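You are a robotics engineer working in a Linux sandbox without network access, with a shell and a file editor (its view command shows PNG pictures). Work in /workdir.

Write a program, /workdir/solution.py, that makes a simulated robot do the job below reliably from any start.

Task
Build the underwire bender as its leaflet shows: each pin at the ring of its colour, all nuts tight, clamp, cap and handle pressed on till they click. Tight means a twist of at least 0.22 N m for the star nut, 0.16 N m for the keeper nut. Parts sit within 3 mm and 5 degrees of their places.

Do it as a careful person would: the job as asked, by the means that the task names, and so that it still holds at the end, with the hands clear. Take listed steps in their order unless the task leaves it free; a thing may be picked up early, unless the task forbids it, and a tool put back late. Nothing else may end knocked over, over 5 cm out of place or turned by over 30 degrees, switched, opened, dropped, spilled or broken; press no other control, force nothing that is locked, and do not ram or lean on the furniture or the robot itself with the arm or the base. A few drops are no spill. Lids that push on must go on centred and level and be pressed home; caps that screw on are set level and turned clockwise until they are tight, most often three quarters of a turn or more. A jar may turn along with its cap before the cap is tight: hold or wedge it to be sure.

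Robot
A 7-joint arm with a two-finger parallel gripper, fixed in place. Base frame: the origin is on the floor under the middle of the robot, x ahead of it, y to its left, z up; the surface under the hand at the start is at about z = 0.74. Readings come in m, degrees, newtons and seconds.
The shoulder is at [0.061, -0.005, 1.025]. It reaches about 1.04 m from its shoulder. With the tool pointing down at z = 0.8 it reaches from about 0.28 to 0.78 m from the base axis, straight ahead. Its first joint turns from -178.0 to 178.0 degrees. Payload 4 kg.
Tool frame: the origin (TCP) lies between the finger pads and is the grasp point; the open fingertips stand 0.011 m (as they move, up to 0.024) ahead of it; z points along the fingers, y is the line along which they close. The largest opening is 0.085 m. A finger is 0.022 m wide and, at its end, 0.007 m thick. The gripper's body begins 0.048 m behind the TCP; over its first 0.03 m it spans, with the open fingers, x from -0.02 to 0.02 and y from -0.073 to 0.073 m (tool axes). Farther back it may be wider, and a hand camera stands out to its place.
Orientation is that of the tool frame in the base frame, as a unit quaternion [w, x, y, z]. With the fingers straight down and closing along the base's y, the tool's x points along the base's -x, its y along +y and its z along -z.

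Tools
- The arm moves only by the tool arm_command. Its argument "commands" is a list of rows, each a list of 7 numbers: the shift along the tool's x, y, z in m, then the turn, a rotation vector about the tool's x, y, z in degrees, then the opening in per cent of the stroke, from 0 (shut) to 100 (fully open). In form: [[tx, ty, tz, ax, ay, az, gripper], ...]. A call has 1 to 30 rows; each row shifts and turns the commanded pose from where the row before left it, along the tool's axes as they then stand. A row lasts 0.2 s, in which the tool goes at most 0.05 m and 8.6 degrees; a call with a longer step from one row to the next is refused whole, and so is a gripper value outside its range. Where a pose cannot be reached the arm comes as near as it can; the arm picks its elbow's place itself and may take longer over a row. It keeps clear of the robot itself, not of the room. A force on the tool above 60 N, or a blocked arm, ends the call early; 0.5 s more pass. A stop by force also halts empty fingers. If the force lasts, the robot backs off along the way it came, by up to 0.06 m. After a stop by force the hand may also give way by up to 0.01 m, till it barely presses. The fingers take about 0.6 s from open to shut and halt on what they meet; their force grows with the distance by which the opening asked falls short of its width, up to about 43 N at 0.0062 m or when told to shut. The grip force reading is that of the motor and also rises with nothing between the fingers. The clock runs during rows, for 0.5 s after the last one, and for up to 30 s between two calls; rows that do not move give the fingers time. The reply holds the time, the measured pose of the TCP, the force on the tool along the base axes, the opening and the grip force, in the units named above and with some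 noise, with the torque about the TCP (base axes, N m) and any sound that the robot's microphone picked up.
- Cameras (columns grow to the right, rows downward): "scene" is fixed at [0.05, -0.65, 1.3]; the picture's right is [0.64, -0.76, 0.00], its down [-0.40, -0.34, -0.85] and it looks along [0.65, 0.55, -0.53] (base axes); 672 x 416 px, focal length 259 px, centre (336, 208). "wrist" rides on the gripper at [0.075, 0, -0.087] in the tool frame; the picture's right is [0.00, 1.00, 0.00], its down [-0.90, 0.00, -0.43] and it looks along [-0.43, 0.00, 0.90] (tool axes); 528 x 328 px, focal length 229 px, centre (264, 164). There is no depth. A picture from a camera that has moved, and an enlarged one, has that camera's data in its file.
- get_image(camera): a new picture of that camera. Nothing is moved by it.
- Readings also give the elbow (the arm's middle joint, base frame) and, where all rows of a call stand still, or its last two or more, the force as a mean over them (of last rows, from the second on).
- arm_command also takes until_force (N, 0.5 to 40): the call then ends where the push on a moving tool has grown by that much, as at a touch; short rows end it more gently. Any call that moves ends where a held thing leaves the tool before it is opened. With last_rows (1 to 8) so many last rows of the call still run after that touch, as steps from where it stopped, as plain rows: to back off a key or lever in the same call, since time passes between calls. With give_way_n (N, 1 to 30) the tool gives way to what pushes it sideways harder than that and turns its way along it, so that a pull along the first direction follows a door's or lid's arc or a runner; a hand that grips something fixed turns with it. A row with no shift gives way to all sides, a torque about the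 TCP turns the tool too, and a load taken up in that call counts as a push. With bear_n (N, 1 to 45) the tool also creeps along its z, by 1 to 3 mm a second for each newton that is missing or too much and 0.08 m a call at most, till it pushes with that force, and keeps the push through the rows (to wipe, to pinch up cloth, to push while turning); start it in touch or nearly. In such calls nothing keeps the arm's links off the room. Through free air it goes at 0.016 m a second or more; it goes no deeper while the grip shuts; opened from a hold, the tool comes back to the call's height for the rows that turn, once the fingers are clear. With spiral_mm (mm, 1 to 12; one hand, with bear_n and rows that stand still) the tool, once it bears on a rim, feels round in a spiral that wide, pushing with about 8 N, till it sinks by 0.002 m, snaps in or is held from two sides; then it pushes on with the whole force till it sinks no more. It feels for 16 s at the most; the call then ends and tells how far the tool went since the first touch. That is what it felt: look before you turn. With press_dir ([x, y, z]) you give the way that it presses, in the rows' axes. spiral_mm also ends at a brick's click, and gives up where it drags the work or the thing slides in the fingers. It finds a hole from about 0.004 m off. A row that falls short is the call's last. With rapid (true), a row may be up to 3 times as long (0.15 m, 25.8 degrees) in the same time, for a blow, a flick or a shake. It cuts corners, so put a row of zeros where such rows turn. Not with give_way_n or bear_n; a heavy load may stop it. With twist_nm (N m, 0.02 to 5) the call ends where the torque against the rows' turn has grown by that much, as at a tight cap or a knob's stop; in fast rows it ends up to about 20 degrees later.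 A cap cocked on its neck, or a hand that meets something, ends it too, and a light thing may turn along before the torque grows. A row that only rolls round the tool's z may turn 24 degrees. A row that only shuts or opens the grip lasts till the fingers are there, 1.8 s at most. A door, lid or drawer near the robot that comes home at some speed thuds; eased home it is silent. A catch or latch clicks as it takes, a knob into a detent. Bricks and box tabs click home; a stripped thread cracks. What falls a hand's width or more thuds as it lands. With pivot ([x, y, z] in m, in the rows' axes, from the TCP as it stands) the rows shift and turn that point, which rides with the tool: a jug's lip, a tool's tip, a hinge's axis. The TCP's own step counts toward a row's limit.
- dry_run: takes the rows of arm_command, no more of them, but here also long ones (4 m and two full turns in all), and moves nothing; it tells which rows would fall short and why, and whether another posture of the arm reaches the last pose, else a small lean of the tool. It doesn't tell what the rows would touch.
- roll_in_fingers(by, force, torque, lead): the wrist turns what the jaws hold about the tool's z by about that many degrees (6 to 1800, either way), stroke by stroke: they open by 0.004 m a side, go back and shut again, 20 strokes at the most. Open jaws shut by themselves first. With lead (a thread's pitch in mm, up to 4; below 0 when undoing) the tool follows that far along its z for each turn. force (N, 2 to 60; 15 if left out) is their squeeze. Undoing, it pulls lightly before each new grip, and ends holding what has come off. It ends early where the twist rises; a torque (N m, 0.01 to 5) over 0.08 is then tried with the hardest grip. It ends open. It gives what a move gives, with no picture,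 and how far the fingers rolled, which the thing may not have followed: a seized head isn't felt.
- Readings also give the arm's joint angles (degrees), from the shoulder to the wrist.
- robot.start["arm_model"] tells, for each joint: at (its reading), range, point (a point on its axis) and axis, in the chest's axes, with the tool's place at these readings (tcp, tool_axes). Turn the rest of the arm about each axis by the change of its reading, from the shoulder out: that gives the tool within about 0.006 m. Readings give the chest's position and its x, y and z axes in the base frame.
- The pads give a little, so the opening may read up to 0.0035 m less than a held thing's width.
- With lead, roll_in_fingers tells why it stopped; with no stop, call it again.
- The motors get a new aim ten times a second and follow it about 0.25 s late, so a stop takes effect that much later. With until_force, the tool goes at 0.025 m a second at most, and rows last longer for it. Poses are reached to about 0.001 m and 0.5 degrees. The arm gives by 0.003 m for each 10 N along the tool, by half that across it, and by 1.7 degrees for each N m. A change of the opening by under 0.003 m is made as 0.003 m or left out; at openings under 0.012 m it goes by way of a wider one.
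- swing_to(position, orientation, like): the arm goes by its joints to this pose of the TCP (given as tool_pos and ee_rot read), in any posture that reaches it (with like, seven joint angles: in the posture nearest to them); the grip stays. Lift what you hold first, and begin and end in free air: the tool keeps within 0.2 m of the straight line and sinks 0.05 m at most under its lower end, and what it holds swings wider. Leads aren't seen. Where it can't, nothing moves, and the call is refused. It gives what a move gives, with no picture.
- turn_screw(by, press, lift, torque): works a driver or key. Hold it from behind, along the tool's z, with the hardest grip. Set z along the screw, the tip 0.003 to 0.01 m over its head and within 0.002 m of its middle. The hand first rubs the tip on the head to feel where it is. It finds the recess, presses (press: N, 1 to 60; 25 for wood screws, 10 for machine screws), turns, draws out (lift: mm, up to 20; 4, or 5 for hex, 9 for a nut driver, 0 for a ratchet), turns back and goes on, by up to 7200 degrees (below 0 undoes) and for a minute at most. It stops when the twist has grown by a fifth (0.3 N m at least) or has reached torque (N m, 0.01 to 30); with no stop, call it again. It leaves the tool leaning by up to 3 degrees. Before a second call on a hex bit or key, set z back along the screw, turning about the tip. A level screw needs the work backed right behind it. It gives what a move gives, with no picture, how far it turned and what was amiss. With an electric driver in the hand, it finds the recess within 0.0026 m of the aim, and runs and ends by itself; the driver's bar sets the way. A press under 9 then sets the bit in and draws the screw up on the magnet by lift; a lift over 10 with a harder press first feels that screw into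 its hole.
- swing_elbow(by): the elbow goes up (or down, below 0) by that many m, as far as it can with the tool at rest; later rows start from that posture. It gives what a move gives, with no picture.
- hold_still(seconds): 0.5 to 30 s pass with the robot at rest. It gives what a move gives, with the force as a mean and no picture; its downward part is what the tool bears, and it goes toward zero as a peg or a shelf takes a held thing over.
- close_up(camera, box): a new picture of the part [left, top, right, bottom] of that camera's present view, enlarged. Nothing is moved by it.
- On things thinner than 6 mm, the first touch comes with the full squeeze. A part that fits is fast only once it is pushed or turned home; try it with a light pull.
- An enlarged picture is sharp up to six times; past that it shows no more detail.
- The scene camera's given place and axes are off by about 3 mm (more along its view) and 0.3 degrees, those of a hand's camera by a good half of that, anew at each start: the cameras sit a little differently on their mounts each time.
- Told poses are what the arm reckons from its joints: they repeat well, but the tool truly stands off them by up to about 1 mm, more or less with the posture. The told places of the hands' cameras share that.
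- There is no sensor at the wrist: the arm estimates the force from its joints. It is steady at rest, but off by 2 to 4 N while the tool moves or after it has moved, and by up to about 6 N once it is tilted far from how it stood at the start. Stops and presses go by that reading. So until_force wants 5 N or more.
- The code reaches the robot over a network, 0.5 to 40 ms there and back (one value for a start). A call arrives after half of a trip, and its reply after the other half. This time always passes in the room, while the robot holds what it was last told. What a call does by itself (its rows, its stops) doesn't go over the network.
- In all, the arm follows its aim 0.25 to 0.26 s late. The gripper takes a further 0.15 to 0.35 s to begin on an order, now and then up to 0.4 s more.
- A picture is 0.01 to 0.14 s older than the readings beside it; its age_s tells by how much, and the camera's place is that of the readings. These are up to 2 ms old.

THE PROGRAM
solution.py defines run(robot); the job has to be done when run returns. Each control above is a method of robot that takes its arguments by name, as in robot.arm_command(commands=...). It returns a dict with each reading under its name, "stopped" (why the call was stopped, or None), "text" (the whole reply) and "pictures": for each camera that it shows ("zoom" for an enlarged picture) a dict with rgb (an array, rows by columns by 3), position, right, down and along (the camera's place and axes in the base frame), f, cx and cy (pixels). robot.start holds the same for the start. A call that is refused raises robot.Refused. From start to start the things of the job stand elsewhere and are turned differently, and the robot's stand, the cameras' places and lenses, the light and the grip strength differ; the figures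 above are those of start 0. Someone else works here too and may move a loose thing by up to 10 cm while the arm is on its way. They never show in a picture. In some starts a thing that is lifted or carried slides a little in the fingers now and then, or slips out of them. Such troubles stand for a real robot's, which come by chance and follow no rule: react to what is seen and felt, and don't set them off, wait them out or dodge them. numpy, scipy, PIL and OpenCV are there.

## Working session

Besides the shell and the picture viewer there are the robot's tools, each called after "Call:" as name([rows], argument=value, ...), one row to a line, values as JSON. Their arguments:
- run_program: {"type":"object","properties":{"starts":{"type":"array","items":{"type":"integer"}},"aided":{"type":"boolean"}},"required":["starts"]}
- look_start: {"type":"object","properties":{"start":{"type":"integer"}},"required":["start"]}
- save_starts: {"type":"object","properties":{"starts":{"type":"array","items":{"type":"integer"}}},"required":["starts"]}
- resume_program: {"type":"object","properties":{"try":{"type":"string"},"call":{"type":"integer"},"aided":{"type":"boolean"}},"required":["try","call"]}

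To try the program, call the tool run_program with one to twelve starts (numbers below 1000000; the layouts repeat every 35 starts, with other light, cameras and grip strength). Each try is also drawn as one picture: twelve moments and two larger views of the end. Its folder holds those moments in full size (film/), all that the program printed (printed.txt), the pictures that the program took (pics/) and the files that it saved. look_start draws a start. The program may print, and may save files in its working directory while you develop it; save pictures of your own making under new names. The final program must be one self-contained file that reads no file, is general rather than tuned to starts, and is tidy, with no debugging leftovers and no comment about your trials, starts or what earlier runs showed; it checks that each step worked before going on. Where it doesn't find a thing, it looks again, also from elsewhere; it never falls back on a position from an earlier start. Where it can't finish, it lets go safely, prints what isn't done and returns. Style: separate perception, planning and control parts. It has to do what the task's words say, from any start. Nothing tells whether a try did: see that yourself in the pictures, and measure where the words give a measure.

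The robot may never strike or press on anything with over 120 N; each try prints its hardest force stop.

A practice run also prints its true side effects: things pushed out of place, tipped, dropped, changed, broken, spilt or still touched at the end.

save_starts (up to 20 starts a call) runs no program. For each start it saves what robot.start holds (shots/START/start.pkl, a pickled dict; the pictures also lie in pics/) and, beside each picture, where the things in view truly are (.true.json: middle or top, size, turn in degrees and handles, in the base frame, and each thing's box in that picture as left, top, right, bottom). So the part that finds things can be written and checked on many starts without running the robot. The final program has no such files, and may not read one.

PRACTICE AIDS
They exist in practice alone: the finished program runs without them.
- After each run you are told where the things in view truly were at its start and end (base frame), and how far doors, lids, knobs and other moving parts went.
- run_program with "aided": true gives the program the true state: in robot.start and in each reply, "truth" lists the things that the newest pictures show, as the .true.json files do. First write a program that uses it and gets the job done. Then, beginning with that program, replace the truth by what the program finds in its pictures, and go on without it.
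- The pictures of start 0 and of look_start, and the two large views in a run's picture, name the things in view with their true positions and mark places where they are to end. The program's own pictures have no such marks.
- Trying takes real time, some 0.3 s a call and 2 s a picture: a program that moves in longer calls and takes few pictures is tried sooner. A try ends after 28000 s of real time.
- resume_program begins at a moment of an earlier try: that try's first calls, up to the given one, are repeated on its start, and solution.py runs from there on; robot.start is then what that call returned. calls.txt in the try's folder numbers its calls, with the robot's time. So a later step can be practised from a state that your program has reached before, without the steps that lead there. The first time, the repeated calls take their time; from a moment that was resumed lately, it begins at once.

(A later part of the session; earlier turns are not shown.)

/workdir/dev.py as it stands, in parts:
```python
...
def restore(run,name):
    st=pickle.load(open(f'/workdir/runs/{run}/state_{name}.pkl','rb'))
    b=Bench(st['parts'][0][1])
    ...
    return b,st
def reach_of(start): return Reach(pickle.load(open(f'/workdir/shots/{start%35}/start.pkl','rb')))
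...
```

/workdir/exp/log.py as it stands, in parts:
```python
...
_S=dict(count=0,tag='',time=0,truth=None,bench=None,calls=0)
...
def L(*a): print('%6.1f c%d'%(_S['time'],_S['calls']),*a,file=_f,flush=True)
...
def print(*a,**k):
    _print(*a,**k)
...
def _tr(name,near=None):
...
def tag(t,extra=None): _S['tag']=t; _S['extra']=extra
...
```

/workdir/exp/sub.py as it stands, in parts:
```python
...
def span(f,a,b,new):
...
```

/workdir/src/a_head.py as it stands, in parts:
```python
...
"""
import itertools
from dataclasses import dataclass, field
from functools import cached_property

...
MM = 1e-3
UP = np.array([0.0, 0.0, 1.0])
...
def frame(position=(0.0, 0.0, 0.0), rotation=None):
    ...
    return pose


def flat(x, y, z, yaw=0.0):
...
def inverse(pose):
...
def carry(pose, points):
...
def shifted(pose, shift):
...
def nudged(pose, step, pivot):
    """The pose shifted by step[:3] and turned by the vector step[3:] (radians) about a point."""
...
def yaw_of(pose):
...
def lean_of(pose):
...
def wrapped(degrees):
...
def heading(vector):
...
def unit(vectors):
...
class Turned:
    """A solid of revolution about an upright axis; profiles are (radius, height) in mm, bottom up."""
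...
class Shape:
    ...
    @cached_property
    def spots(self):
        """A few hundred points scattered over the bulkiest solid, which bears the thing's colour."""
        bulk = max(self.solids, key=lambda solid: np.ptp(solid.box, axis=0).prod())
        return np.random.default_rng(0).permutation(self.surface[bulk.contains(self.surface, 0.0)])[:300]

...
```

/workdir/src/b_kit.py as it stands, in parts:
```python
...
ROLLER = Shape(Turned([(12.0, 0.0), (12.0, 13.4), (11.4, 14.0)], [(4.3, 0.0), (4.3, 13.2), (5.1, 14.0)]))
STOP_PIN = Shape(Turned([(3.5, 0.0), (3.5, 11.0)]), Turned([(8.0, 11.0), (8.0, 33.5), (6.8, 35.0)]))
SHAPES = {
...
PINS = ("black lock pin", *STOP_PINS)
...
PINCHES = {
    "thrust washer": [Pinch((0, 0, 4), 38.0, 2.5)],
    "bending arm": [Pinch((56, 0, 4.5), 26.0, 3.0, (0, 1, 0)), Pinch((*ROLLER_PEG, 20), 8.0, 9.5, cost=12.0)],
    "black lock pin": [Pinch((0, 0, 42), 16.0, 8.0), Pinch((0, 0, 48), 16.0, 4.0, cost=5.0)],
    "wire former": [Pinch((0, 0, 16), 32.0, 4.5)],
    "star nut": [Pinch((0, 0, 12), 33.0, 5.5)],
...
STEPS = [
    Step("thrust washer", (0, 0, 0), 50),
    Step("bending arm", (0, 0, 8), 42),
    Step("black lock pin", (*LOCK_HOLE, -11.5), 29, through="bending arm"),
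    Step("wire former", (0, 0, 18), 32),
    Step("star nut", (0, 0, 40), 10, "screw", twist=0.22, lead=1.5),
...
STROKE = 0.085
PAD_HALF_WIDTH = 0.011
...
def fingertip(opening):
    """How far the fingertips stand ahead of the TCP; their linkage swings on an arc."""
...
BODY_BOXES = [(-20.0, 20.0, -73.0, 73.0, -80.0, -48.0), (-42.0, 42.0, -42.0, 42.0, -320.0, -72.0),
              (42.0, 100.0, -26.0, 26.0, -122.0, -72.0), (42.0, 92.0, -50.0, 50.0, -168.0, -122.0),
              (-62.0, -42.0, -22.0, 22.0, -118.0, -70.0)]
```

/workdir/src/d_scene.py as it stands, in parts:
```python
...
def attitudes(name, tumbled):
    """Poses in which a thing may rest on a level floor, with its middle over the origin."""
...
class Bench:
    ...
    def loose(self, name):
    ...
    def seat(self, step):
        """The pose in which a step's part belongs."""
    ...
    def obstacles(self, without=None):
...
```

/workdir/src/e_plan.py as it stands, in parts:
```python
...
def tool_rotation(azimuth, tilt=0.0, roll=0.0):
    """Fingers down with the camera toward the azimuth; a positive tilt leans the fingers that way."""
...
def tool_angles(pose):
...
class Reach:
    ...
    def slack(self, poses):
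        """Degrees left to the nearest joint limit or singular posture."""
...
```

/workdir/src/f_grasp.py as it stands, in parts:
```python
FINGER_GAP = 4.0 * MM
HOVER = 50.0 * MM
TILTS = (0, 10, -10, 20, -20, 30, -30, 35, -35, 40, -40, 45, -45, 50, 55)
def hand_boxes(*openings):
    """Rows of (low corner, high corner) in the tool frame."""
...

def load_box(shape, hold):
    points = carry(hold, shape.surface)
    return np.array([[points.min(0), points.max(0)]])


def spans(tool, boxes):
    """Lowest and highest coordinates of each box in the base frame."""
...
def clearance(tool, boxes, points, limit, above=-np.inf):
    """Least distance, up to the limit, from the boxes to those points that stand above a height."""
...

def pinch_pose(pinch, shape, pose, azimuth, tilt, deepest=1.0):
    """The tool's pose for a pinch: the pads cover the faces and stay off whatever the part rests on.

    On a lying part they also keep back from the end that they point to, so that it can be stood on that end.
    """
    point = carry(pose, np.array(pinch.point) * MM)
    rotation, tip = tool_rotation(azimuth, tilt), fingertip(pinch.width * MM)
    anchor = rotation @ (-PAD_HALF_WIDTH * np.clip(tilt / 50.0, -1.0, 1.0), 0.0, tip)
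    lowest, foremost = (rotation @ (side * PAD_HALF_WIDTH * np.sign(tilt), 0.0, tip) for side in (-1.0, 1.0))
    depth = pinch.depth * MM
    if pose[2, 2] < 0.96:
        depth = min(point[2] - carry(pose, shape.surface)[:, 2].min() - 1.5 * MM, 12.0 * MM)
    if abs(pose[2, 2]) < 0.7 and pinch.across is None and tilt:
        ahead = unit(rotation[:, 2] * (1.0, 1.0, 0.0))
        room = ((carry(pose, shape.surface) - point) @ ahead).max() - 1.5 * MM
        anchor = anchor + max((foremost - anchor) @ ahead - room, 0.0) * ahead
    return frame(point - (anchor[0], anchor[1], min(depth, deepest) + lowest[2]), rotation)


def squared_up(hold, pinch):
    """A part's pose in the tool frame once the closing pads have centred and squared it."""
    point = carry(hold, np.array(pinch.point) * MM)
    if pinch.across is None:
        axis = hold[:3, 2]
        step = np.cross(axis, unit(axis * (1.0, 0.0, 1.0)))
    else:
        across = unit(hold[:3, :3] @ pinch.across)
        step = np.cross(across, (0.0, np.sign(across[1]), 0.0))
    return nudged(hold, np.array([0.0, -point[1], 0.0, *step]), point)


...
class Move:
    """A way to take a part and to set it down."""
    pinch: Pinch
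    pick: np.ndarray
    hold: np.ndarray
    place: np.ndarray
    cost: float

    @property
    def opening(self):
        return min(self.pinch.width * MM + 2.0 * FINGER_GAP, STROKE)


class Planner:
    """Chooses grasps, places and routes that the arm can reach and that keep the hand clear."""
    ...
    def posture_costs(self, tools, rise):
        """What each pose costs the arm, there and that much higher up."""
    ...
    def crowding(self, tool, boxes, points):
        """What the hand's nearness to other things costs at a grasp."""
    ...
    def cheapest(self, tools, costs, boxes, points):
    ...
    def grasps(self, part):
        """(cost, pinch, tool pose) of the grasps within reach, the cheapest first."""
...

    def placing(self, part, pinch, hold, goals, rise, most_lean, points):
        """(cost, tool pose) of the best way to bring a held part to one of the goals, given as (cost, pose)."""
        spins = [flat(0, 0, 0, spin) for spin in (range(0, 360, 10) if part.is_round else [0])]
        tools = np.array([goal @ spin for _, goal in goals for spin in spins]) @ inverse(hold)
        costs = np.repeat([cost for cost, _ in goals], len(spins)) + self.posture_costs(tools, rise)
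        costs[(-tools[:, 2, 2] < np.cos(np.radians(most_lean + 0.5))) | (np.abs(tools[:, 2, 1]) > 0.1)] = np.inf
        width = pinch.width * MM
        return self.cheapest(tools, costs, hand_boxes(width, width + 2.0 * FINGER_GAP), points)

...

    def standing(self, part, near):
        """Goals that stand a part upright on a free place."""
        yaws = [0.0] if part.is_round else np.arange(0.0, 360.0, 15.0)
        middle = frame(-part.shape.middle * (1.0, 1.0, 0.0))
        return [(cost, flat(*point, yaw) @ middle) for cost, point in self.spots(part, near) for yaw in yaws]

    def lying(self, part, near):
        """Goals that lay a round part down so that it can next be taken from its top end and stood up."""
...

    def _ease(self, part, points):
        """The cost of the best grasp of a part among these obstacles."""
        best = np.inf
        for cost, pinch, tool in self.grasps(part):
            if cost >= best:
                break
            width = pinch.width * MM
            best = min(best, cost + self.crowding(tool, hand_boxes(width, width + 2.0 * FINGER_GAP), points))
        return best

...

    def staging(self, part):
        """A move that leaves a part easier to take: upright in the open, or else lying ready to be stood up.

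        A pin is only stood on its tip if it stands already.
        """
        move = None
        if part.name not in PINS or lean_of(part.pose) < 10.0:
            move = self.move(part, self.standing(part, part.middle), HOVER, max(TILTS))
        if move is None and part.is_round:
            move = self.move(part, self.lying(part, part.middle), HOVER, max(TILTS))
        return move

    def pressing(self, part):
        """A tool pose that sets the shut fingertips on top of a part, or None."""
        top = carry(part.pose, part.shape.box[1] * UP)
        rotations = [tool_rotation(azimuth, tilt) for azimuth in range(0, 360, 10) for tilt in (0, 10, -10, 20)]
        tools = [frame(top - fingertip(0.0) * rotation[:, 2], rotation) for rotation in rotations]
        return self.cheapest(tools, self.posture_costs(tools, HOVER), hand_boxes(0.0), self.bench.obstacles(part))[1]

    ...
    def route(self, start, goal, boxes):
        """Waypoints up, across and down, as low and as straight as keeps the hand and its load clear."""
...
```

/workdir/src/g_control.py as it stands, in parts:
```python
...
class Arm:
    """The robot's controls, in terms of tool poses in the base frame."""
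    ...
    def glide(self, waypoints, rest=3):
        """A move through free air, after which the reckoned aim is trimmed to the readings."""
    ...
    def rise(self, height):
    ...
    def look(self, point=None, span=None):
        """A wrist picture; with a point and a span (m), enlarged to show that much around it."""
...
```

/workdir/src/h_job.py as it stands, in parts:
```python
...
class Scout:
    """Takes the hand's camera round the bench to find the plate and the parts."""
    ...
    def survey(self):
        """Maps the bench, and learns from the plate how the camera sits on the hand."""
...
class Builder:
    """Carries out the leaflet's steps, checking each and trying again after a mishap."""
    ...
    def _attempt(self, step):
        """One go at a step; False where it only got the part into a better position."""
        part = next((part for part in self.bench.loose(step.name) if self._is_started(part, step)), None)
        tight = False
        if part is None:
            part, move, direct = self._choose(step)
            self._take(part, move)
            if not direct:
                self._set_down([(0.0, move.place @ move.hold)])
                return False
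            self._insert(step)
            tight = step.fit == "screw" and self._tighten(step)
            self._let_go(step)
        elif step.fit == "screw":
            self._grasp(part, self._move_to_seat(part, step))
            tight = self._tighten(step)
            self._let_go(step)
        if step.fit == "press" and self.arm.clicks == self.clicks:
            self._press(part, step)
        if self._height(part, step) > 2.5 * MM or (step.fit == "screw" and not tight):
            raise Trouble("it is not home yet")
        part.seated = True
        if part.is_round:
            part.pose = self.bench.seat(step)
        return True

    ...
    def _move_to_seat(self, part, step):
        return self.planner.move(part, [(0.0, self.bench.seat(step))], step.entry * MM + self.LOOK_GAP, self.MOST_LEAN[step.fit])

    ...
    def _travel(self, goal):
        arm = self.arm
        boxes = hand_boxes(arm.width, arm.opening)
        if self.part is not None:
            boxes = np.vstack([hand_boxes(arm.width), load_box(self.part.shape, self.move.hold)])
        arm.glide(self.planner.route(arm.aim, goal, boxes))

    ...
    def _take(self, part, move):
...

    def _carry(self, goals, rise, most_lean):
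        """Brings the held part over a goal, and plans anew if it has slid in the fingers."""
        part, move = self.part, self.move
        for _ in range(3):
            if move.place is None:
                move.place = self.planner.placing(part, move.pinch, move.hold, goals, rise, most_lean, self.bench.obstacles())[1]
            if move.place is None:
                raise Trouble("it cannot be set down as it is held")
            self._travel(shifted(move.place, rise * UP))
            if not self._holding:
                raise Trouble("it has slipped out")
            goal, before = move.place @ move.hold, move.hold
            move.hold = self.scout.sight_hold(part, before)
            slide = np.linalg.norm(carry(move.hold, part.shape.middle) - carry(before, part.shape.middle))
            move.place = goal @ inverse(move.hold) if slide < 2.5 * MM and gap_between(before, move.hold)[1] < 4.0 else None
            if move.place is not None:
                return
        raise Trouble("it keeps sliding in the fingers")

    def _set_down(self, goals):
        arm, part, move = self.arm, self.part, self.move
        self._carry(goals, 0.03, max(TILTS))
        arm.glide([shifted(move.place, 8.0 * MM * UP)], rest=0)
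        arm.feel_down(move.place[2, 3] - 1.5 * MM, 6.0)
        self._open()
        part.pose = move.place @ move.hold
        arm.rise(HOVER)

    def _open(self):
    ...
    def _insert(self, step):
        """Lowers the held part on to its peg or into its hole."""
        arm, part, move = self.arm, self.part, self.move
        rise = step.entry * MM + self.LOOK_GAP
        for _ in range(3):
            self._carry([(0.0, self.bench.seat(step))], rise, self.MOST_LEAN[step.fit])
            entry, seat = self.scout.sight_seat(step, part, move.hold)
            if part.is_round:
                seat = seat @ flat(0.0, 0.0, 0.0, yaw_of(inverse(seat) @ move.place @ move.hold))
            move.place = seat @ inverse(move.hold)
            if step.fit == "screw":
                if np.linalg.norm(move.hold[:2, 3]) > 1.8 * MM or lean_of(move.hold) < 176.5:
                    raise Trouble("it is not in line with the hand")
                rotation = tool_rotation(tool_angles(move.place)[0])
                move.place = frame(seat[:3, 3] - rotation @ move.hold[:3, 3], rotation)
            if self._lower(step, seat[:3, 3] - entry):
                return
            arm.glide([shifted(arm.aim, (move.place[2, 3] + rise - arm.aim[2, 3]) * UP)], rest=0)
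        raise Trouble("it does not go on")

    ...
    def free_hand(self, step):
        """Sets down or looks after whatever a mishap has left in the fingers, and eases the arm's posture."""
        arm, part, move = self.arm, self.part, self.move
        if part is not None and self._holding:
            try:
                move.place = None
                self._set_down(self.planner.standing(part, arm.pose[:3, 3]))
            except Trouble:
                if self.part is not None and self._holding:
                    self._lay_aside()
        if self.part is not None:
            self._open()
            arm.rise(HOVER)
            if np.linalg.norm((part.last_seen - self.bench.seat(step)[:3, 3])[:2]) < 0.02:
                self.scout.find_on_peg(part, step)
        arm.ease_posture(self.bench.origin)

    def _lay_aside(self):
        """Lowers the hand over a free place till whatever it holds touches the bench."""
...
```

```bash
cd /workdir && ls runs/025_start54/v* | sed 's/.*\///' | tr '\n' ' ' | sed 's/.pkl//g; s/v0//g' | cut -c200-; python3 -m exp.ov3 0 025_start54/088 025_start54/089 025_start39/058 025_start37/044 025_start51/051 020_start0/048
```

```text
er 19_wide_thrust_washer 20_post_thrust_washer 21_pre_bending_arm 22_hand_bending_arm 23_wide_bending_arm 24_post_bending_arm 25_pre_black_lock_pin 26_hand_black_lock_pin 27_wide_black_lock_pin 28_post_black_lock_pin 29_pre_wire_former 30_hand_wire_former 31_wide_wire_former 32_post_wire_former 33_pre_star_nut 34_hand_star_nut 35_wide_star_nut 36_post_star_nut 37_pre_bending_roller 38_hand_bending_roller 39_wide_bending_roller 40_post_bending_roller 41_pre_wire_clamp 42_hand_wire_clamp 43_wide_wire_clamp 44_post_wire_clamp 45_post_wire_clamp 46_pre_arm_handle 47_hand_arm_handle 48_pre_arm_handle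 49_hand_arm_handle 50_pre_arm_handle 51_hand_arm_handle 52_wide_arm_handle 53_post_arm_handle 54_post_arm_handle 55_pre_roller_cap 56_hand_roller_cap 57_wide_roller_cap 58_post_roller_cap 59_post_roller_cap 60_pre_guide_roller 61_hand_guide_roller 62_wide_guide_roller 63_post_guide_roller 64_pre_guide_roller 65_hand_guide_roller 66_wide_guide_roller 67_post_guide_roller 68_pre_guide_roller 69_hand_guide_roller 70_wide_guide_roller 71_post_guide_roller 72_pre_keeper_plate 73_hand_keeper_plate 74_wide_keeper_plate 75_post_keeper_plate 76_pre_keeper_nut 77_hand_keeper_nut 78_wide_keeper_nut 79_post_keeper_nut 80_pre_keeper_nut 81_hand_keeper_nut 82_wide_keeper_nut 83_post_keeper_nut 84_pre_red_stop_pin 85_hand_red_stop_pin 86_wide_red_stop_pin 87_post_red_stop_pin 88_pre_green_stop_pin 89_hand_green_stop_pin 90_wide_green_stop_pin 91_post_green_stop_pin 
runs/025_start54/v088_pre_green_stop_pin.pkl e 0.61 c 0.61
runs/025_start54/v089_hand_green_stop_pin.pkl e 0.63 c 0.60
runs/025_start39/v058_hand_roller_cap.pkl e 0.61 c 0.57
runs/025_start37/v044_hand_wire_clamp.pkl e 0.60 c 0.59
runs/025_start51/v051_hand_star_nut.pkl e 0.64 c 0.72
runs/020_start0/v048_pre_arm_handle.pkl e 0.48 c 0.77
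```

View /workdir/v/a.png

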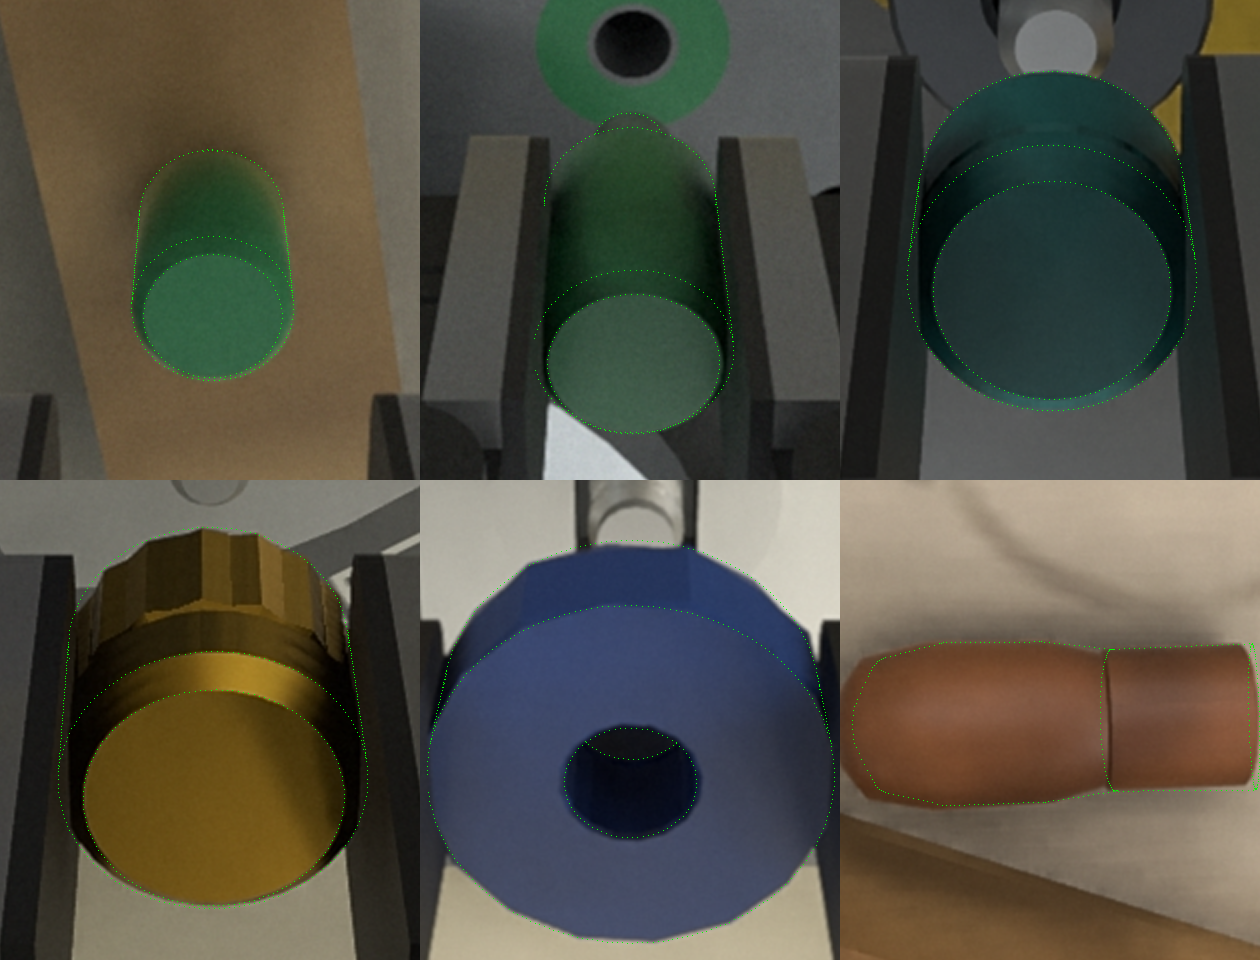

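```bash
cd /workdir && python3 -m exp.show2 '025_start38/v(053|054|055|056|059|060|061|062|063)' 3 0.8
```

```text
9
```

View /workdir/v/a.png

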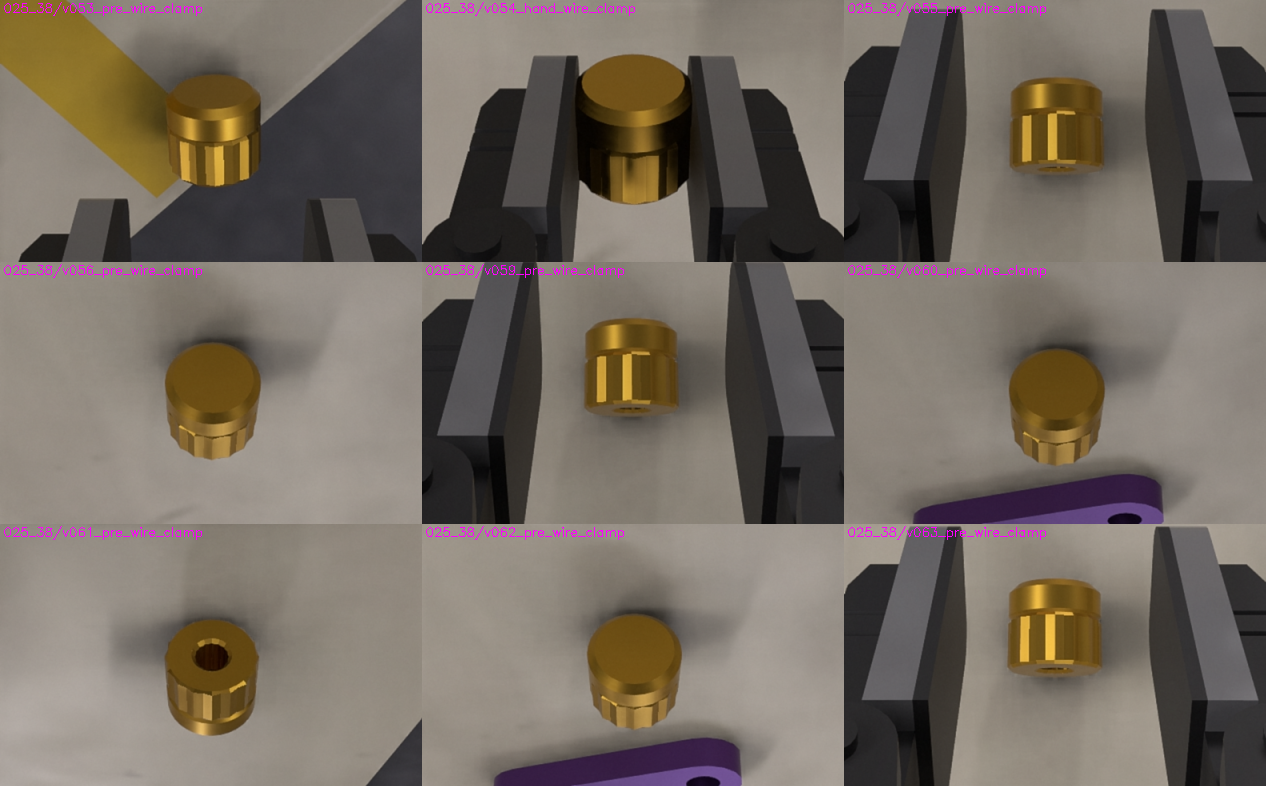

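```bash
cd /workdir && cat build.py exp/patch.py exp/sub.py; cat > exp/tumble.py <<'EOF'
def run(robot):
    arm=Arm(robot); scout=Scout(arm); scout.survey(); B=Builder(arm,scout); b=scout.bench; P=scout.planner
    for name in ["roller cap","wire clamp","keeper nut","star nut","guide roller","red stop pin"]:
        part=b.loose(name)[0]
        try:
            B.free_hand(STEPS[0])
            goals=P.lying(part,part.middle)
            move=P.move(part,goals,HOVER,55)
            L('EXP',name,move is not None and (np.round(tool_angles(move.pick)),np.round(tool_angles(move.place))))
            if move is None: continue
            B._take(part,move); B._set_down([(0.0,move.place@move.hold)])
            az=heading(part.pose[:3,2])
            for a,t in [(az,0),(az+180,0),(az+90,0),(az-90,0),(az,-30),(az+180,-30),(az,45),(az+180,45)]:
                tool=frame(part.middle+0.055*UP,tool_rotation(a,t))
                if arm.reach.slack([tool])[0]<2: continue
                try:
                    arm.opening=0.04
                    arm.glide(P.route(arm.aim,tool,hand_boxes(0.04,arm.width)))
                    tag('lie '+name,part.pose); arm.look(part.middle,0.06); L('  lie',_S['count'],round(a-az),t,_tr(name,part.middle))
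                except Trouble as e: L('  ',e)
        except Trouble as e: L('FAILED',name,e)
EOF
python3 build.py exp/log.py exp/tumble.py
```

```text
import glob,sys
text=''.join(open(f).read() for f in sorted(glob.glob('/workdir/src/[a-z]_*.py')))
for extra in sys.argv[1:]: text+='\n\n'+open(extra).read()
open('/workdir/solution.py','w').write(text)
compile(text,'solution.py','exec'); print(len(text.splitlines()),'lines')
def _arm(robot):
    r=robot.get_image(camera='wrist'); s=dict(robot.start); s['pictures']=r['pictures']
    class R:
        start=s
        def __getattr__(self,k): return getattr(robot,k)
    return Arm(R())
def sub(f,a,b,n=1):
    f='/workdir/src/'+[x for x in __import__('os').listdir('/workdir/src') if x.startswith(f+'_')][0] if len(f)==1 else f
    s=open(f).read(); assert s.count(a)>=1,(f,a); assert n!=1 or s.count(a)==1,(f,a,s.count(a)); open(f,'w').write(s.replace(a,b))
def span(f,a,b,new):
    f='/workdir/src/'+[x for x in __import__('os').listdir('/workdir/src') if x.startswith(f+'_')][0] if len(f)==1 else f
    s=open(f).read(); assert s.count(a)==1,(a,s.count(a)); i=s.index(a); j=s.index(b,i+1) if b else len(s); open(f,'w').write(s[:i]+new+s[j:])
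2169 lines
```

Call:
run_program(starts=[0,2], aided=true)

```text
start 0: the program ran to its end; ended at 142 s after 65 calls; force stops 0; side effects: none; picture: runs/026_start0/film.png
truly, at the start (base frame, m): thrust washer middle [0.404, 0.273, 0.744], turned 179.0 degrees; bending arm middle [0.593, 0.4, 0.757], turned -18.0 degrees; black lock pin middle [0.439, 0.053, 0.766], turned -93.0 degrees; green stop pin middle [0.609, 0.003, 0.78], turned -90.0 degrees; wire former middle [0.692, 0.537, 0.751], turned -14.0 degrees; bending roller middle [0.534, 0.493, 0.747], turned -14.0 degrees; guide roller middle [0.44, -0.046, 0.747], turned -10.0 degrees; guide roller middle [0.478, 0.041, 0.747], turned -73.0 degrees; guide roller middle [0.438, 0.114, 0.747], turned -163.0 degrees; keeper plate middle [0.722, -0.105, 0.744], turned -58.0 degrees; star nut middle [0.534, 0.566, 0.749], turned 176.0 degrees; wire clamp middle [0.458, 0.455, 0.748], turned 13.0 degrees; roller cap middle [0.587, 0.575, 0.746], turned 52.0 degrees; arm handle middle [0.625, -0.05, 0.752], turned 128.0 degrees; keeper nut middle [0.511, -0.132, 0.749], turned 98.0 degrees; keeper nut middle [0.648, -0.138, 0.749], turned -113.0 degrees
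truly, at the end (base frame, m): thrust washer middle [0.404, 0.273, 0.744], turned 179.0 degrees; bending arm middle [0.593, 0.4, 0.757], turned -18.0 degrees; black lock pin middle [0.439, 0.053, 0.766], turned -93.0 degrees; wire former middle [0.692, 0.537, 0.751], turned -14.0 degrees; guide roller middle [0.44, -0.046, 0.747], turned -10.0 degrees; guide roller middle [0.478, 0.041, 0.747], turned -73.0 degrees; guide roller middle [0.438, 0.114, 0.747], turned -163.0 degrees; keeper plate middle [0.722, -0.105, 0.744], turned -58.0 degrees; star nut middle [0.461, 0.384, 0.756], turned -149.0 degrees; arm handle middle [0.625, -0.05, 0.752], turned 128.0 degrees; keeper nut middle [0.511, -0.132, 0.749], turned 98.0 degrees; keeper nut middle [0.648, -0.138, 0.749], turned -113.0 degrees; underwire bender leaflet middle [0.81, 0.199, 0.873], turned -93.0 degrees

start 2: the program ran to its end; ended at 152 s after 67 calls; force stops 0; side effects: none; picture: runs/026_start2/film.png
truly, at the start (base frame, m): thrust washer middle [0.522, 0.305, 0.744], turned 130.0 degrees; bending arm middle [0.699, 0.349, 0.757], turned -3.0 degrees; black lock pin middle [0.606, 0.073, 0.766], turned 83.0 degrees; green stop pin middle [0.709, 0.003, 0.78], turned -90.0 degrees; red stop pin middle [0.753, 0.003, 0.78], turned -90.0 degrees; wire former middle [0.763, 0.477, 0.751], turned 80.0 degrees; bending roller middle [0.56, 0.524, 0.747], turned -17.0 degrees; guide roller middle [0.784, -0.043, 0.747], turned -173.0 degrees; guide roller middle [0.77, -0.13, 0.747], turned 62.0 degrees; guide roller middle [0.527, -0.012, 0.747], turned 140.0 degrees; keeper plate middle [0.524, 0.085, 0.744], turned 32.0 degrees; star nut middle [0.651, 0.428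, 0.749], turned -6.0 degrees; wire clamp middle [0.568, 0.375, 0.748], turned 22.0 degrees; roller cap middle [0.518, 0.454, 0.746], turned 38.0 degrees; arm handle middle [0.637, -0.092, 0.752], turned 108.0 degrees; keeper nut middle [0.682, -0.048, 0.749], turned -12.0 degrees
truly, at the end (base frame, m): thrust washer middle [0.522, 0.305, 0.744], turned 130.0 degrees; bending arm middle [0.699, 0.349, 0.757], turned -3.0 degrees; black lock pin middle [0.606, 0.073, 0.766], turned 83.0 degrees; green stop pin middle [0.709, 0.003, 0.78], turned -90.0 degrees; red stop pin middle [0.753, 0.003, 0.78], turned -90.0 degrees; wire former middle [0.698, 0.533, 0.751], turned 77.0 degrees; bending roller middle [0.56, 0.524, 0.747], turned -17.0 degrees; guide roller middle [0.784, -0.043, 0.747], turned -173.0 degrees; guide roller middle [0.77, -0.13, 0.747], turned 62.0 degrees; guide roller middle [0.527, -0.012, 0.747], turned 140.0 degrees; keeper plate middle [0.524, 0.085, 0.744], turned 32.0 degrees; star nut middle [0.521, 0.225, 0.756], turned -150.0 degrees; wire clamp middle [0.568, 0.375, 0.748], turned 22.0 degrees; roller cap middle [0.518, 0.454, 0.746], turned 38.0 degrees; arm handle middle [0.637, -0.092, 0.752], turned 108.0 degrees; keeper nut middle [0.682, -0.048, 0.749], turned -12.0 degrees
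```

```bash
cd /workdir && ./lg 026_start0 170 | tail -n +4; ./lg 026_start2 170 | grep "EXP\|FAIL"
```

```text
  57.6 c37   mount [-0.72  0.21 -1.55] rings [3, 1]
  57.6 c37 EXP roller cap False
  57.6 c37 EXP wire clamp False
  57.6 c37 EXP keeper nut False
  57.6 c37 EXP star nut (array([120.,  50.,  -0.]), array([120., -40.,  -0.]))
  90.4 c39   inspect 17 0.65/1 [ 0.67 -0.62  0.11] 0.0 deg at [-375.3  -35.6   -6.6] true [([-374.1, -35.2, -6.6], 0, 176.0)]
  93.5 c41    down left -0.9  F [-0.6 -0.4  1.3]
  94.6 c42   grasped w 34.1 j [ 24.  81. -25.  37. -28.  67. 103.]
  99.2 c45   hold 18 0.77 [-0.64  0.22  0.03] [-0.07  0.19  0.  ] w 34.1
 100.9 c47    down left 1.6  F [0.6 0.6 6.7]
 105.9 c51   lie 19 0 0 [([-192.2, -108.5, 0.4], 90, -149.0)]
 111.7 c53   lie 20 180 0 [([-192.2, -108.5, 0.4], 90, -149.0)]
 115.3 c55   lie 21 -90 0 [([-192.2, -108.5, 0.4], 90, -149.0)]
 118.9 c57   lie 22 0 -30 [([-192.2, -108.5, 0.4], 90, -149.0)]
 124.7 c59   lie 23 180 -30 [([-192.2, -108.5, 0.4], 90, -149.0)]
 130.9 c61   lie 24 0 45 [([-192.2, -108.5, 0.4], 90, -149.0)]
 139.8 c64   lie 25 180 45 [([-192.2, -108.5, 0.4], 90, -149.0)]
 141.5 c65 EXP guide roller False
 141.5 c65 EXP red stop pin False
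  58.1 c38 EXP roller cap False
  58.1 c38 EXP wire clamp False
  58.1 c38 EXP keeper nut False
  58.1 c38 EXP star nut (array([-40.,  50.,  -0.]), array([120., -40.,  -0.]))
 152.2 c67 EXP guide roller False
 152.2 c67 EXP red stop pin False
```

```bash
cd /workdir && cp -r src src_bak_026 && python3 - <<'EOF'
from exp.sub import *
sub('a','from functools import cached_property','from functools import cached_property, partial')
# grasp pose without the keep-back
span('f','def pinch_pose(','def squared_up(','''def pinch_pose(pinch, shape, pose, azimuth, tilt, deepest=1.0):
    """The tool's pose for a pinch: the pads cover the faces and stay off whatever the part rests on."""
    point = carry(pose, np.array(pinch.point) * MM)
    rotation, tip = tool_rotation(azimuth, tilt), fingertip(pinch.width * MM)
    anchor = rotation @ (-PAD_HALF_WIDTH * np.clip(tilt / 50.0, -1.0, 1.0), 0.0, tip)
    lowest = rotation @ (-PAD_HALF_WIDTH * np.sign(tilt), 0.0, tip)
    depth = pinch.depth * MM
    if pose[2, 2] < 0.96:
        depth = min(point[2] - carry(pose, shape.surface)[:, 2].min() - 1.5 * MM, 12.0 * MM)
    return frame(point - (anchor[0], anchor[1], min(depth, deepest) + lowest[2]), rotation)


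def settled(shape, pose, floor):
    """The pose that a part takes when it is let go nearly upright or nearly lying."""
    excess = np.radians(lean_of(pose) - 90.0 * round(lean_of(pose) / 90.0))
    pose = nudged(pose, np.array([0.0, 0.0, 0.0, *(excess * unit(np.cross(pose[:3, 2], UP)))]), carry(pose, shape.middle))
    return shifted(pose, (floor - carry(pose, shape.surface)[:, 2].min()) * UP)


''')
sub('f','''    place: np.ndarray
    cost: float
''','''    place: np.ndarray
    cost: float
    placing: callable       # gives (cost, place) for a pinch and a hold
''')
span('f','    def placing(self, part, pinch','    def spots(','''    def seating(self, part, seat, rise, most_lean, pinch, hold):
        """(cost, tool pose) of the best way to bring a held part to its seat."""
        spins = range(0, 360, 10) if part.is_round else [0]
        tools = np.array([seat @ flat(0, 0, 0, spin) for spin in spins]) @ inverse(hold)
        costs = self.posture_costs(tools, rise)
        costs[(-tools[:, 2, 2] < np.cos(np.radians(most_lean + 0.5))) | (np.abs(tools[:, 2, 1]) > 0.1)] = np.inf
        return self.cheapest(tools, costs, pinch_boxes(pinch), self.bench.obstacles(part))

    def parking(self, part, spots, lean, pinch, hold):
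        """(cost, tool pose) of the best way to leave a held part on one of the spots, upright (lean 0) or lying (90).

        A squat part may be let go a little askew and a little over the bench; it drops into place by itself.
        """
        shape, boxes, tools, costs = part.shape, pinch_boxes(pinch), [], []
        leeway = 0.4 * abs(np.degrees(np.arctan2(shape.size[0], shape.size[2])) - lean) if part.is_round else 1.0
        upright = np.degrees(np.arctan2(hold[0, 2], -hold[2, 2]))
        for side, askew in itertools.product({lean, -lean}, range(-20, 21, 5)):
            tilt = wrapped(upright + side + askew)
            tool = frame(rotation=tool_rotation(0.0, tilt))
            bottom = carry(tool @ hold, shape.surface)[:, 2].min()
            drop = max(bottom + MM - spans(tool, boxes[:-len(BODY_BOXES)])[0][:, 2].min(), 0.0)
            if abs(askew) <= leeway and drop < 6.0 * MM and min(TILTS) <= round(tilt) <= max(TILTS):
                tool = shifted(tool, np.append(-carry(tool @ hold, shape.middle)[:2], drop - bottom))
                for (cost, spot), azimuth in itertools.product(spots, range(0, 360, 10)):
                    tools.append(flat(*spot, azimuth) @ tool)
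                    costs.append(cost + 15.0 * (askew / leeway) ** 2 + 0.5 * (drop / MM) ** 2)
        if not tools:
            return np.inf, None
        costs = costs + self.posture_costs(tools, HOVER)
        if lean:
            costs += self._righting_costs(part, np.array(tools) @ hold)
        return self.cheapest(tools, costs, boxes, self.bench.obstacles(part))

    def _righting_costs(self, part, poses):
        """For each pose of a lying part: how hard it is to take it from its top end, so as to stand it up."""
        tools = [frame(carry(pose, part.shape.middle) + 0.015 * UP, tool_rotation(heading(-pose[:3, 2]), 45.0)) for pose in poses]
        return np.minimum(self.posture_costs(tools, HOVER), 40.0)

    def move(self, part, placing):
        """The cheapest way to take a part and to set it down, or None."""
        points, own = self.bench.obstacles(part), part.points
        best, known = Move(None, None, None, None, np.inf, placing), {}
        for cost, pinch, tool in self.grasps(part):
            if cost >= best.cost:
                break
            hold = squared_up(inverse(tool) @ part.pose, pinch)
            key = (pinch, *np.round(hold[:3, 2:] if part.is_round else hold[:3], 3).ravel())
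            if key not in known:
                known[key] = placing(pinch, hold)
            cost, place = cost + known[key][0], known[key][1]
            if cost < best.cost:
                cost += self.crowding(tool, pinch_boxes(pinch), points)
                if cost < best.cost and clearance(tool, hand_boxes(opening_for(pinch)), own, MM) >= 0.8 * MM:
                    best = Move(pinch, tool, hold, place, cost, placing)
        return best if best.cost < np.inf else None

''')
span('f','    def standing(self','    def _ease(','''    def parkings(self, part, near, lean):
        """Ways to leave a part on a free place, the better first: upright, then lying ready to be stood up.

        A pin is only stood on its tip if it stands already.
        """
        leans = [0.0] * (part.name not in PINS or lean < 10.0) + [90.0] * part.is_round
        return [partial(self.parking, part, self.spots(part, near), goal) for goal in leans]

''')
sub('f','''            width = pinch.width * MM
            best = min(best, cost + self.crowding(tool, hand_boxes(width, width + 2.0 * FINGER_GAP), points))''','''            best = min(best, cost + self.crowding(tool, pinch_boxes(pinch), points))''')
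span('f','    def staging(self','    def pressing(','''    def staging(self, part):
        """A move that leaves a part easier to take, or None."""
        moves = (self.move(part, placing) for placing in self.parkings(part, part.middle, lean_of(part.pose)))
        return next((move for move in moves if move is not None), None)

''')
sub('f','''def load_box(''','''def opening_for(pinch):
    return min(pinch.width * MM + 2.0 * FINGER_GAP, STROKE)


def pinch_boxes(pinch):
    """The room that the hand needs to shut on a part or to let it go."""
    return hand_boxes(pinch.width * MM, opening_for(pinch))


def load_box(''')
sub('f','''        return min(self.pinch.width * MM + 2.0 * FINGER_GAP, STROKE)

''','''        return opening_for(self.pinch)

''')
# job
sub('h','self._set_down([(0.0, move.place @ move.hold)])','self._set_down()')
sub('h','''        return self.planner.move(part, [(0.0, self.bench.seat(step))], step.entry * MM + self.LOOK_GAP, self.MOST_LEAN[step.fit])''',
'''        rise, most_lean = step.entry * MM + self.LOOK_GAP, self.MOST_LEAN[step.fit]
        return self.planner.move(part, partial(self.planner.seating, part, self.bench.seat(step), rise, most_lean))''')
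sub('h','def _carry(self, goals, rise, most_lean):','def _carry(self, rise):')
sub('h','"""Brings the held part over a goal, and plans anew','"""Brings the held part over its goal, and plans anew')
sub('h','move.place = self.planner.placing(part, move.pinch, move.hold, goals, rise, most_lean, self.bench.obstacles())[1]','move.place = move.placing(move.pinch, move.hold)[1]')
sub('h','def _set_down(self, goals):','def _set_down(self):')
sub('h','self._carry(goals, 0.03, max(TILTS))','self._carry(0.03)')
sub('h','''        part.pose = move.place @ move.hold
        arm.rise(HOVER)''','''        part.pose = settled(part.shape, move.place @ move.hold, self.bench.z)
        arm.rise(HOVER)''')
sub('h','self._carry([(0.0, self.bench.seat(step))], rise, self.MOST_LEAN[step.fit])','self._carry(rise)')
span('h','        if part is not None and self._holding:\n            try:','        if self.part is not None:\n            self._open()','''        for placing in self.planner.parkings(part, arm.pose[:3, 3], 90.0) if part is not None else []:
            if self.part is not None and self._holding:
                move.placing, move.place = placing, None
                with contextlib.suppress(Trouble):
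                    self._set_down()
        if self.part is not None and self._holding:
            self._lay_aside()
''')
sub('a','import itertools','import contextlib\nimport itertools')
sub('b','Turned([(8.0, 11.0), (8.0, 33.5), (6.8, 35.0)]))','Turned([(8.0, 11.0), (8.0, 33.8), (6.8, 35.0)], rims=[(8.0, 11.0), (6.8, 35.0)]))')
EOF
cat > exp/plan2.py <<'EOF'
from dev import *
for run,start in [('025_start37',37),('025_start47',47),('025_start51',51)]:
    b,st=restore(run,'step00'); P=Planner(reach_of(start),b)
    for name in ["roller cap","wire clamp","keeper nut","star nut","guide roller","arm handle","black lock pin"]:
        part=b.loose(name)[0]; keep=part.pose
        for rest,yaw in [(r,y) for r in attitudes(name,True)[1:] for y in ((0,130) if abs(r[2,2])<.5 else (0,))]:
            part.pose=flat(*carry(keep,part.shape.middle)[:2],b.z,yaw)@rest; out=[]; t=time.process_time()
            for k in range(4):
                m=P.staging(part)
                if m is None: out.append('FAIL'); break
                held=m.place@m.hold
                out.append('%d/%d lean %.0f drop %.1f c%.0f'%(round(tool_angles(m.pick)[1]),round(tool_angles(m.place)[1]),lean_of(held),(carry(held,part.shape.surface)[:,2].min()-b.z)*1e3,m.cost))
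                part.pose=settled(part.shape,held,b.z)
                if lean_of(part.pose)<5 or name in PINS: break
            print(start,name,round(lean_of(rest)),' | '.join(out),'%.1fs'%(time.process_time()-t))
        part.pose=keep
EOF
python3 -m exp.plan2
```

```text
37 roller cap 90 0/0 lean 90 drop 0.0 c18 | 35/-35 lean 20 drop 4.6 c45 2.8s
37 roller cap 90 50/-20 lean 20 drop 2.1 c39 1.3s
37 roller cap 180 50/-25 lean 105 drop 3.2 c59 | 50/-20 lean 20 drop 2.1 c39 3.5s
37 wire clamp 90 0/0 lean 90 drop 0.0 c18 | 50/-25 lean 15 drop 2.4 c36 4.5s
37 wire clamp 90 50/-25 lean 15 drop 2.4 c36 2.5s
37 wire clamp 180 50/-30 lean 100 drop 3.4 c54 | 50/-25 lean 15 drop 2.4 c37 5.6s
37 keeper nut 90 10/10 lean 90 drop -0.0 c42 | 45/-35 lean 10 drop 1.7 c30 3.0s
37 keeper nut 90 -20/-20 lean 90 drop -0.0 c35 | 45/-35 lean 10 drop 1.7 c30 7.4s
37 keeper nut 180 45/-35 lean 100 drop 1.6 c49 | 45/-35 lean 10 drop 1.7 c30 6.3s
37 star nut 90 10/10 lean 90 drop 0.0 c20 | 40/-35 lean 15 drop 0.9 c28 2.5s
37 star nut 90 FAIL 0.0s
37 star nut 180 45/-40 lean 95 drop 0.0 c47 | 40/-35 lean 15 drop 1.0 c28 3.6s
37 guide roller 90 -30/40 lean 20 drop 2.3 c41 0.2s
37 guide roller 90 -40/30 lean 20 drop 3.5 c36 1.7s
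37 arm handle 90 -10/14 lean 90 drop 0.5 c18 | 0/-2 lean 90 drop -0.0 c15 | 0/4 lean 90 drop 0.1 c15 | 0/9 lean 90 drop 1.1 c16 0.6s
37 arm handle 90 -35/55 lean 0 drop -0.0 c32 2.4s
37 arm handle 180 -40/35 lean 105 drop -0.0 c42 | 45/-45 lean 0 drop -0.0 c30 1.5sTraceback (most recent call last):
  File "<frozen runpy>", line 203, in _run_module_as_main
  File "<frozen runpy>", line 88, in _run_code
  File "/workdir/exp/plan2.py", line 9, in <module>
    m=P.staging(part)
  File "src", line 1439, in staging
  File "src", line 1407, in parkings
TypeError: can't multiply sequence by non-int of type 'numpy.bool'
```

```bash
cd /workdir && python3 - <<'EOF'
from exp.sub import *
span('f','    def parking(self','    def move(self','''    def parking(self, part, berths, lean, pinch, hold):
        """(cost, tool pose) of the best way to leave a held part in one of the berths, upright (lean 0) or lying (90).

        A squat part may be let go a little askew and a little over the bench; it drops into place by itself.
        """
        shape, boxes, tools, costs = part.shape, pinch_boxes(pinch), [], []
        leeway = 0.4 * abs(np.degrees(np.arctan2(shape.size[0], shape.size[2])) - lean) if part.is_round else 1.0
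        upright = np.degrees(np.arctan2(hold[0, 2], -hold[2, 2]))
        for side, askew in itertools.product({lean, -lean}, range(-20, 21, 5)):
            tilt = wrapped(upright + side + askew)
            tool = frame(rotation=tool_rotation(180.0 * (side > 0.0), tilt))
            bottom = carry(tool @ hold, shape.surface)[:, 2].min()
            drop = max(bottom + MM - spans(tool, boxes[:-len(BODY_BOXES)])[0][:, 2].min(), 0.0)
            if abs(askew) <= leeway and drop < 6.0 * MM and min(TILTS) <= round(tilt) <= max(TILTS):
                tool = shifted(tool, np.append(-carry(tool @ hold, shape.middle)[:2], drop - bottom))
                tools += [berth @ tool for _, berth in berths]
                costs += [cost + 15.0 * (askew / leeway) ** 2 + 0.5 * (drop / MM) ** 2 for cost, berth in berths]
        if not tools:
            return np.inf, None
        return self.cheapest(tools, costs + self.posture_costs(tools, HOVER), boxes, self.bench.obstacles(part))

''')
span('f','    def parkings(self','    def _ease(','''    def parkings(self, part, near, may_stand):
        """Ways to leave a part on a free place, the better first: upright, then lying ready to be stood up.

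        A berth is a frame on the bench; the top end of a part that lies in it points along its x.
        """
        berths = [(cost, flat(*spot, yaw)) for cost, spot in self.spots(part, near) for yaw in range(0, 360, 10)]
        if may_stand:
            yield partial(self.parking, part, berths, 0.0)
        if part.is_round:
            pinch, points, rest = PINCHES[part.name][0], self.bench.obstacles(part), attitudes(part.name, True)[1]
            tools = [pinch_pose(pinch, part.shape, berth @ rest, yaw_of(berth) + 180.0, 50.0) for _, berth in berths]
            efforts = [effort if effort == np.inf else effort + self.crowding(tool, pinch_boxes(pinch), points)
                       for effort, tool in zip(self.posture_costs(tools, HOVER), tools)]
            berths = [(cost + min(effort, 60.0), berth) for (cost, berth), effort in zip(berths, efforts)]
            yield partial(self.parking, part, berths, 90.0)

''')
span('f','    def staging(self','    def pressing(','''    def staging(self, part):
        """A move that leaves a part easier to take, or None; a pin is only stood on its tip if it stands already."""
        placings = self.parkings(part, part.middle, part.name not in PINS or lean_of(part.pose) < 10.0)
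        return next(filter(None, (self.move(part, placing) for placing in placings)), None)

''')
sub('h','self.planner.parkings(part, arm.pose[:3, 3], 90.0) if part is not None else []','self.planner.parkings(part, arm.pose[:3, 3], part.name not in PINS) if part is not None else []')
EOF
python3 -m exp.plan2
```

```text
37 roller cap 90 0/0 lean 90 drop 0.0 c21 | 50/-20 lean 20 drop 2.1 c39 1.9s
37 roller cap 90 50/-20 lean 20 drop 2.1 c39 1.2s
37 roller cap 180 50/-25 lean 105 drop 3.2 c63 | 50/-20 lean 20 drop 2.1 c39 3.6s
37 wire clamp 90 0/0 lean 90 drop 0.0 c21 | 50/-25 lean 15 drop 2.4 c36 3.7s
37 wire clamp 90 50/-25 lean 15 drop 2.4 c36 2.5s
37 wire clamp 180 50/-30 lean 100 drop 3.4 c57 | 50/-25 lean 15 drop 2.4 c36 5.4s
37 keeper nut 90 10/10 lean 90 drop -0.0 c45 | 50/-30 lean 10 drop 0.8 c29 2.7s
37 keeper nut 90 -20/-20 lean 90 drop -0.0 c39 | 45/-35 lean 10 drop 1.7 c29 5.9s
37 keeper nut 180 45/-35 lean 100 drop 1.6 c52 | 50/-30 lean 10 drop 0.9 c29 5.7s
37 star nut 90 10/10 lean 90 drop 0.0 c23 | 40/-35 lean 15 drop 0.9 c28 1.8s
37 star nut 90 FAIL 0.2s
37 star nut 180 45/-40 lean 95 drop 0.0 c50 | 40/-35 lean 15 drop 1.0 c28 3.2s
37 guide roller 90 -30/40 lean 20 drop 2.3 c41 0.2s
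37 guide roller 90 -40/30 lean 20 drop 3.5 c36 1.7s
37 arm handle 90 -10/14 lean 90 drop 0.5 c18 | 0/-2 lean 90 drop -0.0 c15 | 0/4 lean 90 drop 0.1 c15 | 0/9 lean 90 drop 1.1 c16 0.4s
37 arm handle 90 -35/55 lean 0 drop -0.0 c32 2.4s
37 arm handle 180 -40/35 lean 105 drop -0.0 c45 | 45/-45 lean 0 drop -0.0 c30 1.1s
37 black lock pin 90 FAIL 0.4s
37 black lock pin 90 FAIL 1.5s
37 black lock pin 180 FAIL 5.8s
47 roller cap 90 -20/50 lean 20 drop 5.6 c53 0.1s
47 roller cap 90 -35/35 lean 20 drop 4.6 c45 1.0s
47 roller cap 180 50/-25 lean 105 drop 2.8 c62 | 50/-20 lean 20 drop 2.1 c39 3.5s
47 wire clamp 90 -40/35 lean 15 drop 4.1 c39 0.5s
47 wire clamp 90 0/0 lean 90 drop 0.0 c21 | 50/-25 lean 15 drop 2.4 c36 3.2s
47 wire clamp 180 -40/35 lean 105 drop 3.4 c59 | 50/-25 lean 15 drop 2.4 c36 5.6s
47 keeper nut 90 -20/50 lean 20 drop 0.0 c44 2.8s
47 keeper nut 90 -30/45 lean 15 drop 2.1 c35 1.8s
47 keeper nut 180 50/-35 lean 95 drop 2.2 c52 | 50/-30 lean 10 drop 0.9 c29 6.6s
47 star nut 90 0/0 lean 90 drop 0.0 c20 | 40/-35 lean 15 drop 0.9 c28 2.2s
47 star nut 90 -40/35 lean 15 drop 0.9 c28 1.9s
47 star nut 180 45/-40 lean 95 drop 0.0 c50 | 40/-35 lean 15 drop 0.9 c28 3.8s
47 guide roller 90 -20/50 lean 20 drop 2.8 c64 1.6s
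47 guide roller 90 0/0 lean 90 drop 0.0 c21 | 50/-20 lean 20 drop 1.6 c34 1.9s
47 arm handle 90 0/0 lean 90 drop 0.0 c21 | -10/7 lean 90 drop 0.0 c16 | -10/7 lean 90 drop 0.0 c16 | -10/6 lean 90 drop 0.0 c16 1.3s
47 arm handle 90 10/-31 lean 90 drop 0.0 c34 | -20/32 lean 90 drop 2.0 c29 | -20/10 lean 90 drop 0.0 c19 | -10/5 lean 90 drop 0.0 c16 3.2s
47 arm handle 180 40/-35 lean 105 drop 0.1 c46 | 45/-45 lean 0 drop 0.0 c30 1.6s
47 black lock pin 90 0/0 lean 90 drop 0.0 c21 1.0s
47 black lock pin 90 0/0 lean 90 drop 0.0 c21 0.7s
47 black lock pin 180 45/-25 lean 110 drop 2.4 c50 2.8s
51 roller cap 90 -40/30 lean 20 drop 4.0 c42 1.0s
51 roller cap 90 50/-20 lean 20 drop 2.1 c39 1.0s
51 roller cap 180 50/-25 lean 105 drop 3.2 c63 | 50/-20 lean 20 drop 2.1 c39 3.1s
51 wire clamp 90 -40/35 lean 15 drop 4.1 c39 0.5s
51 wire clamp 90 50/-25 lean 15 drop 2.4 c38 2.4s
51 wire clamp 180 50/-30 lean 100 drop 3.3 c58 | 50/-25 lean 15 drop 2.4 c36 5.3s
51 keeper nut 90 -20/50 lean 20 drop -0.0 c48 0.3s
51 keeper nut 90 -20/50 lean 20 drop -0.0 c57 0.2s
51 keeper nut 180 50/-35 lean 95 drop 2.4 c52 | 50/-30 lean 10 drop 0.9 c30 6.7s
51 star nut 90 0/0 lean 90 drop 0.0 c20 | -40/35 lean 15 drop 0.9 c28 2.1s
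51 star nut 90 40/-35 lean 15 drop 0.9 c28 1.7s
51 star nut 180 45/-40 lean 95 drop 0.0 c49 | -40/35 lean 15 drop 1.0 c28 3.6s
51 guide roller 90 -35/35 lean 20 drop 4.2 c39 0.1s
51 guide roller 90 -40/30 lean 20 drop 1.2 c44 0.1s
51 arm handle 90 -10/14 lean 90 drop 0.5 c20 | -10/10 lean 90 drop -0.0 c17 | 0/-6 lean 90 drop 0.4 c16 | 0/1 lean 90 drop -0.0 c15 0.4s
51 arm handle 90 0/0 lean 90 drop 0.0 c50 | 0/-3 lean 90 drop 0.1 c15 | 45/-45 lean 0 drop 0.0 c30 4.9s
51 arm handle 180 40/-35 lean 105 drop 0.0 c47 | 45/-45 lean 0 drop -0.0 c31 1.1s
51 black lock pin 90 -20/-15 lean 95 drop 0.0 c66 1.2s
51 black lock pin 90 FAIL 1.5s
51 black lock pin 180 FAIL 3.8s
```

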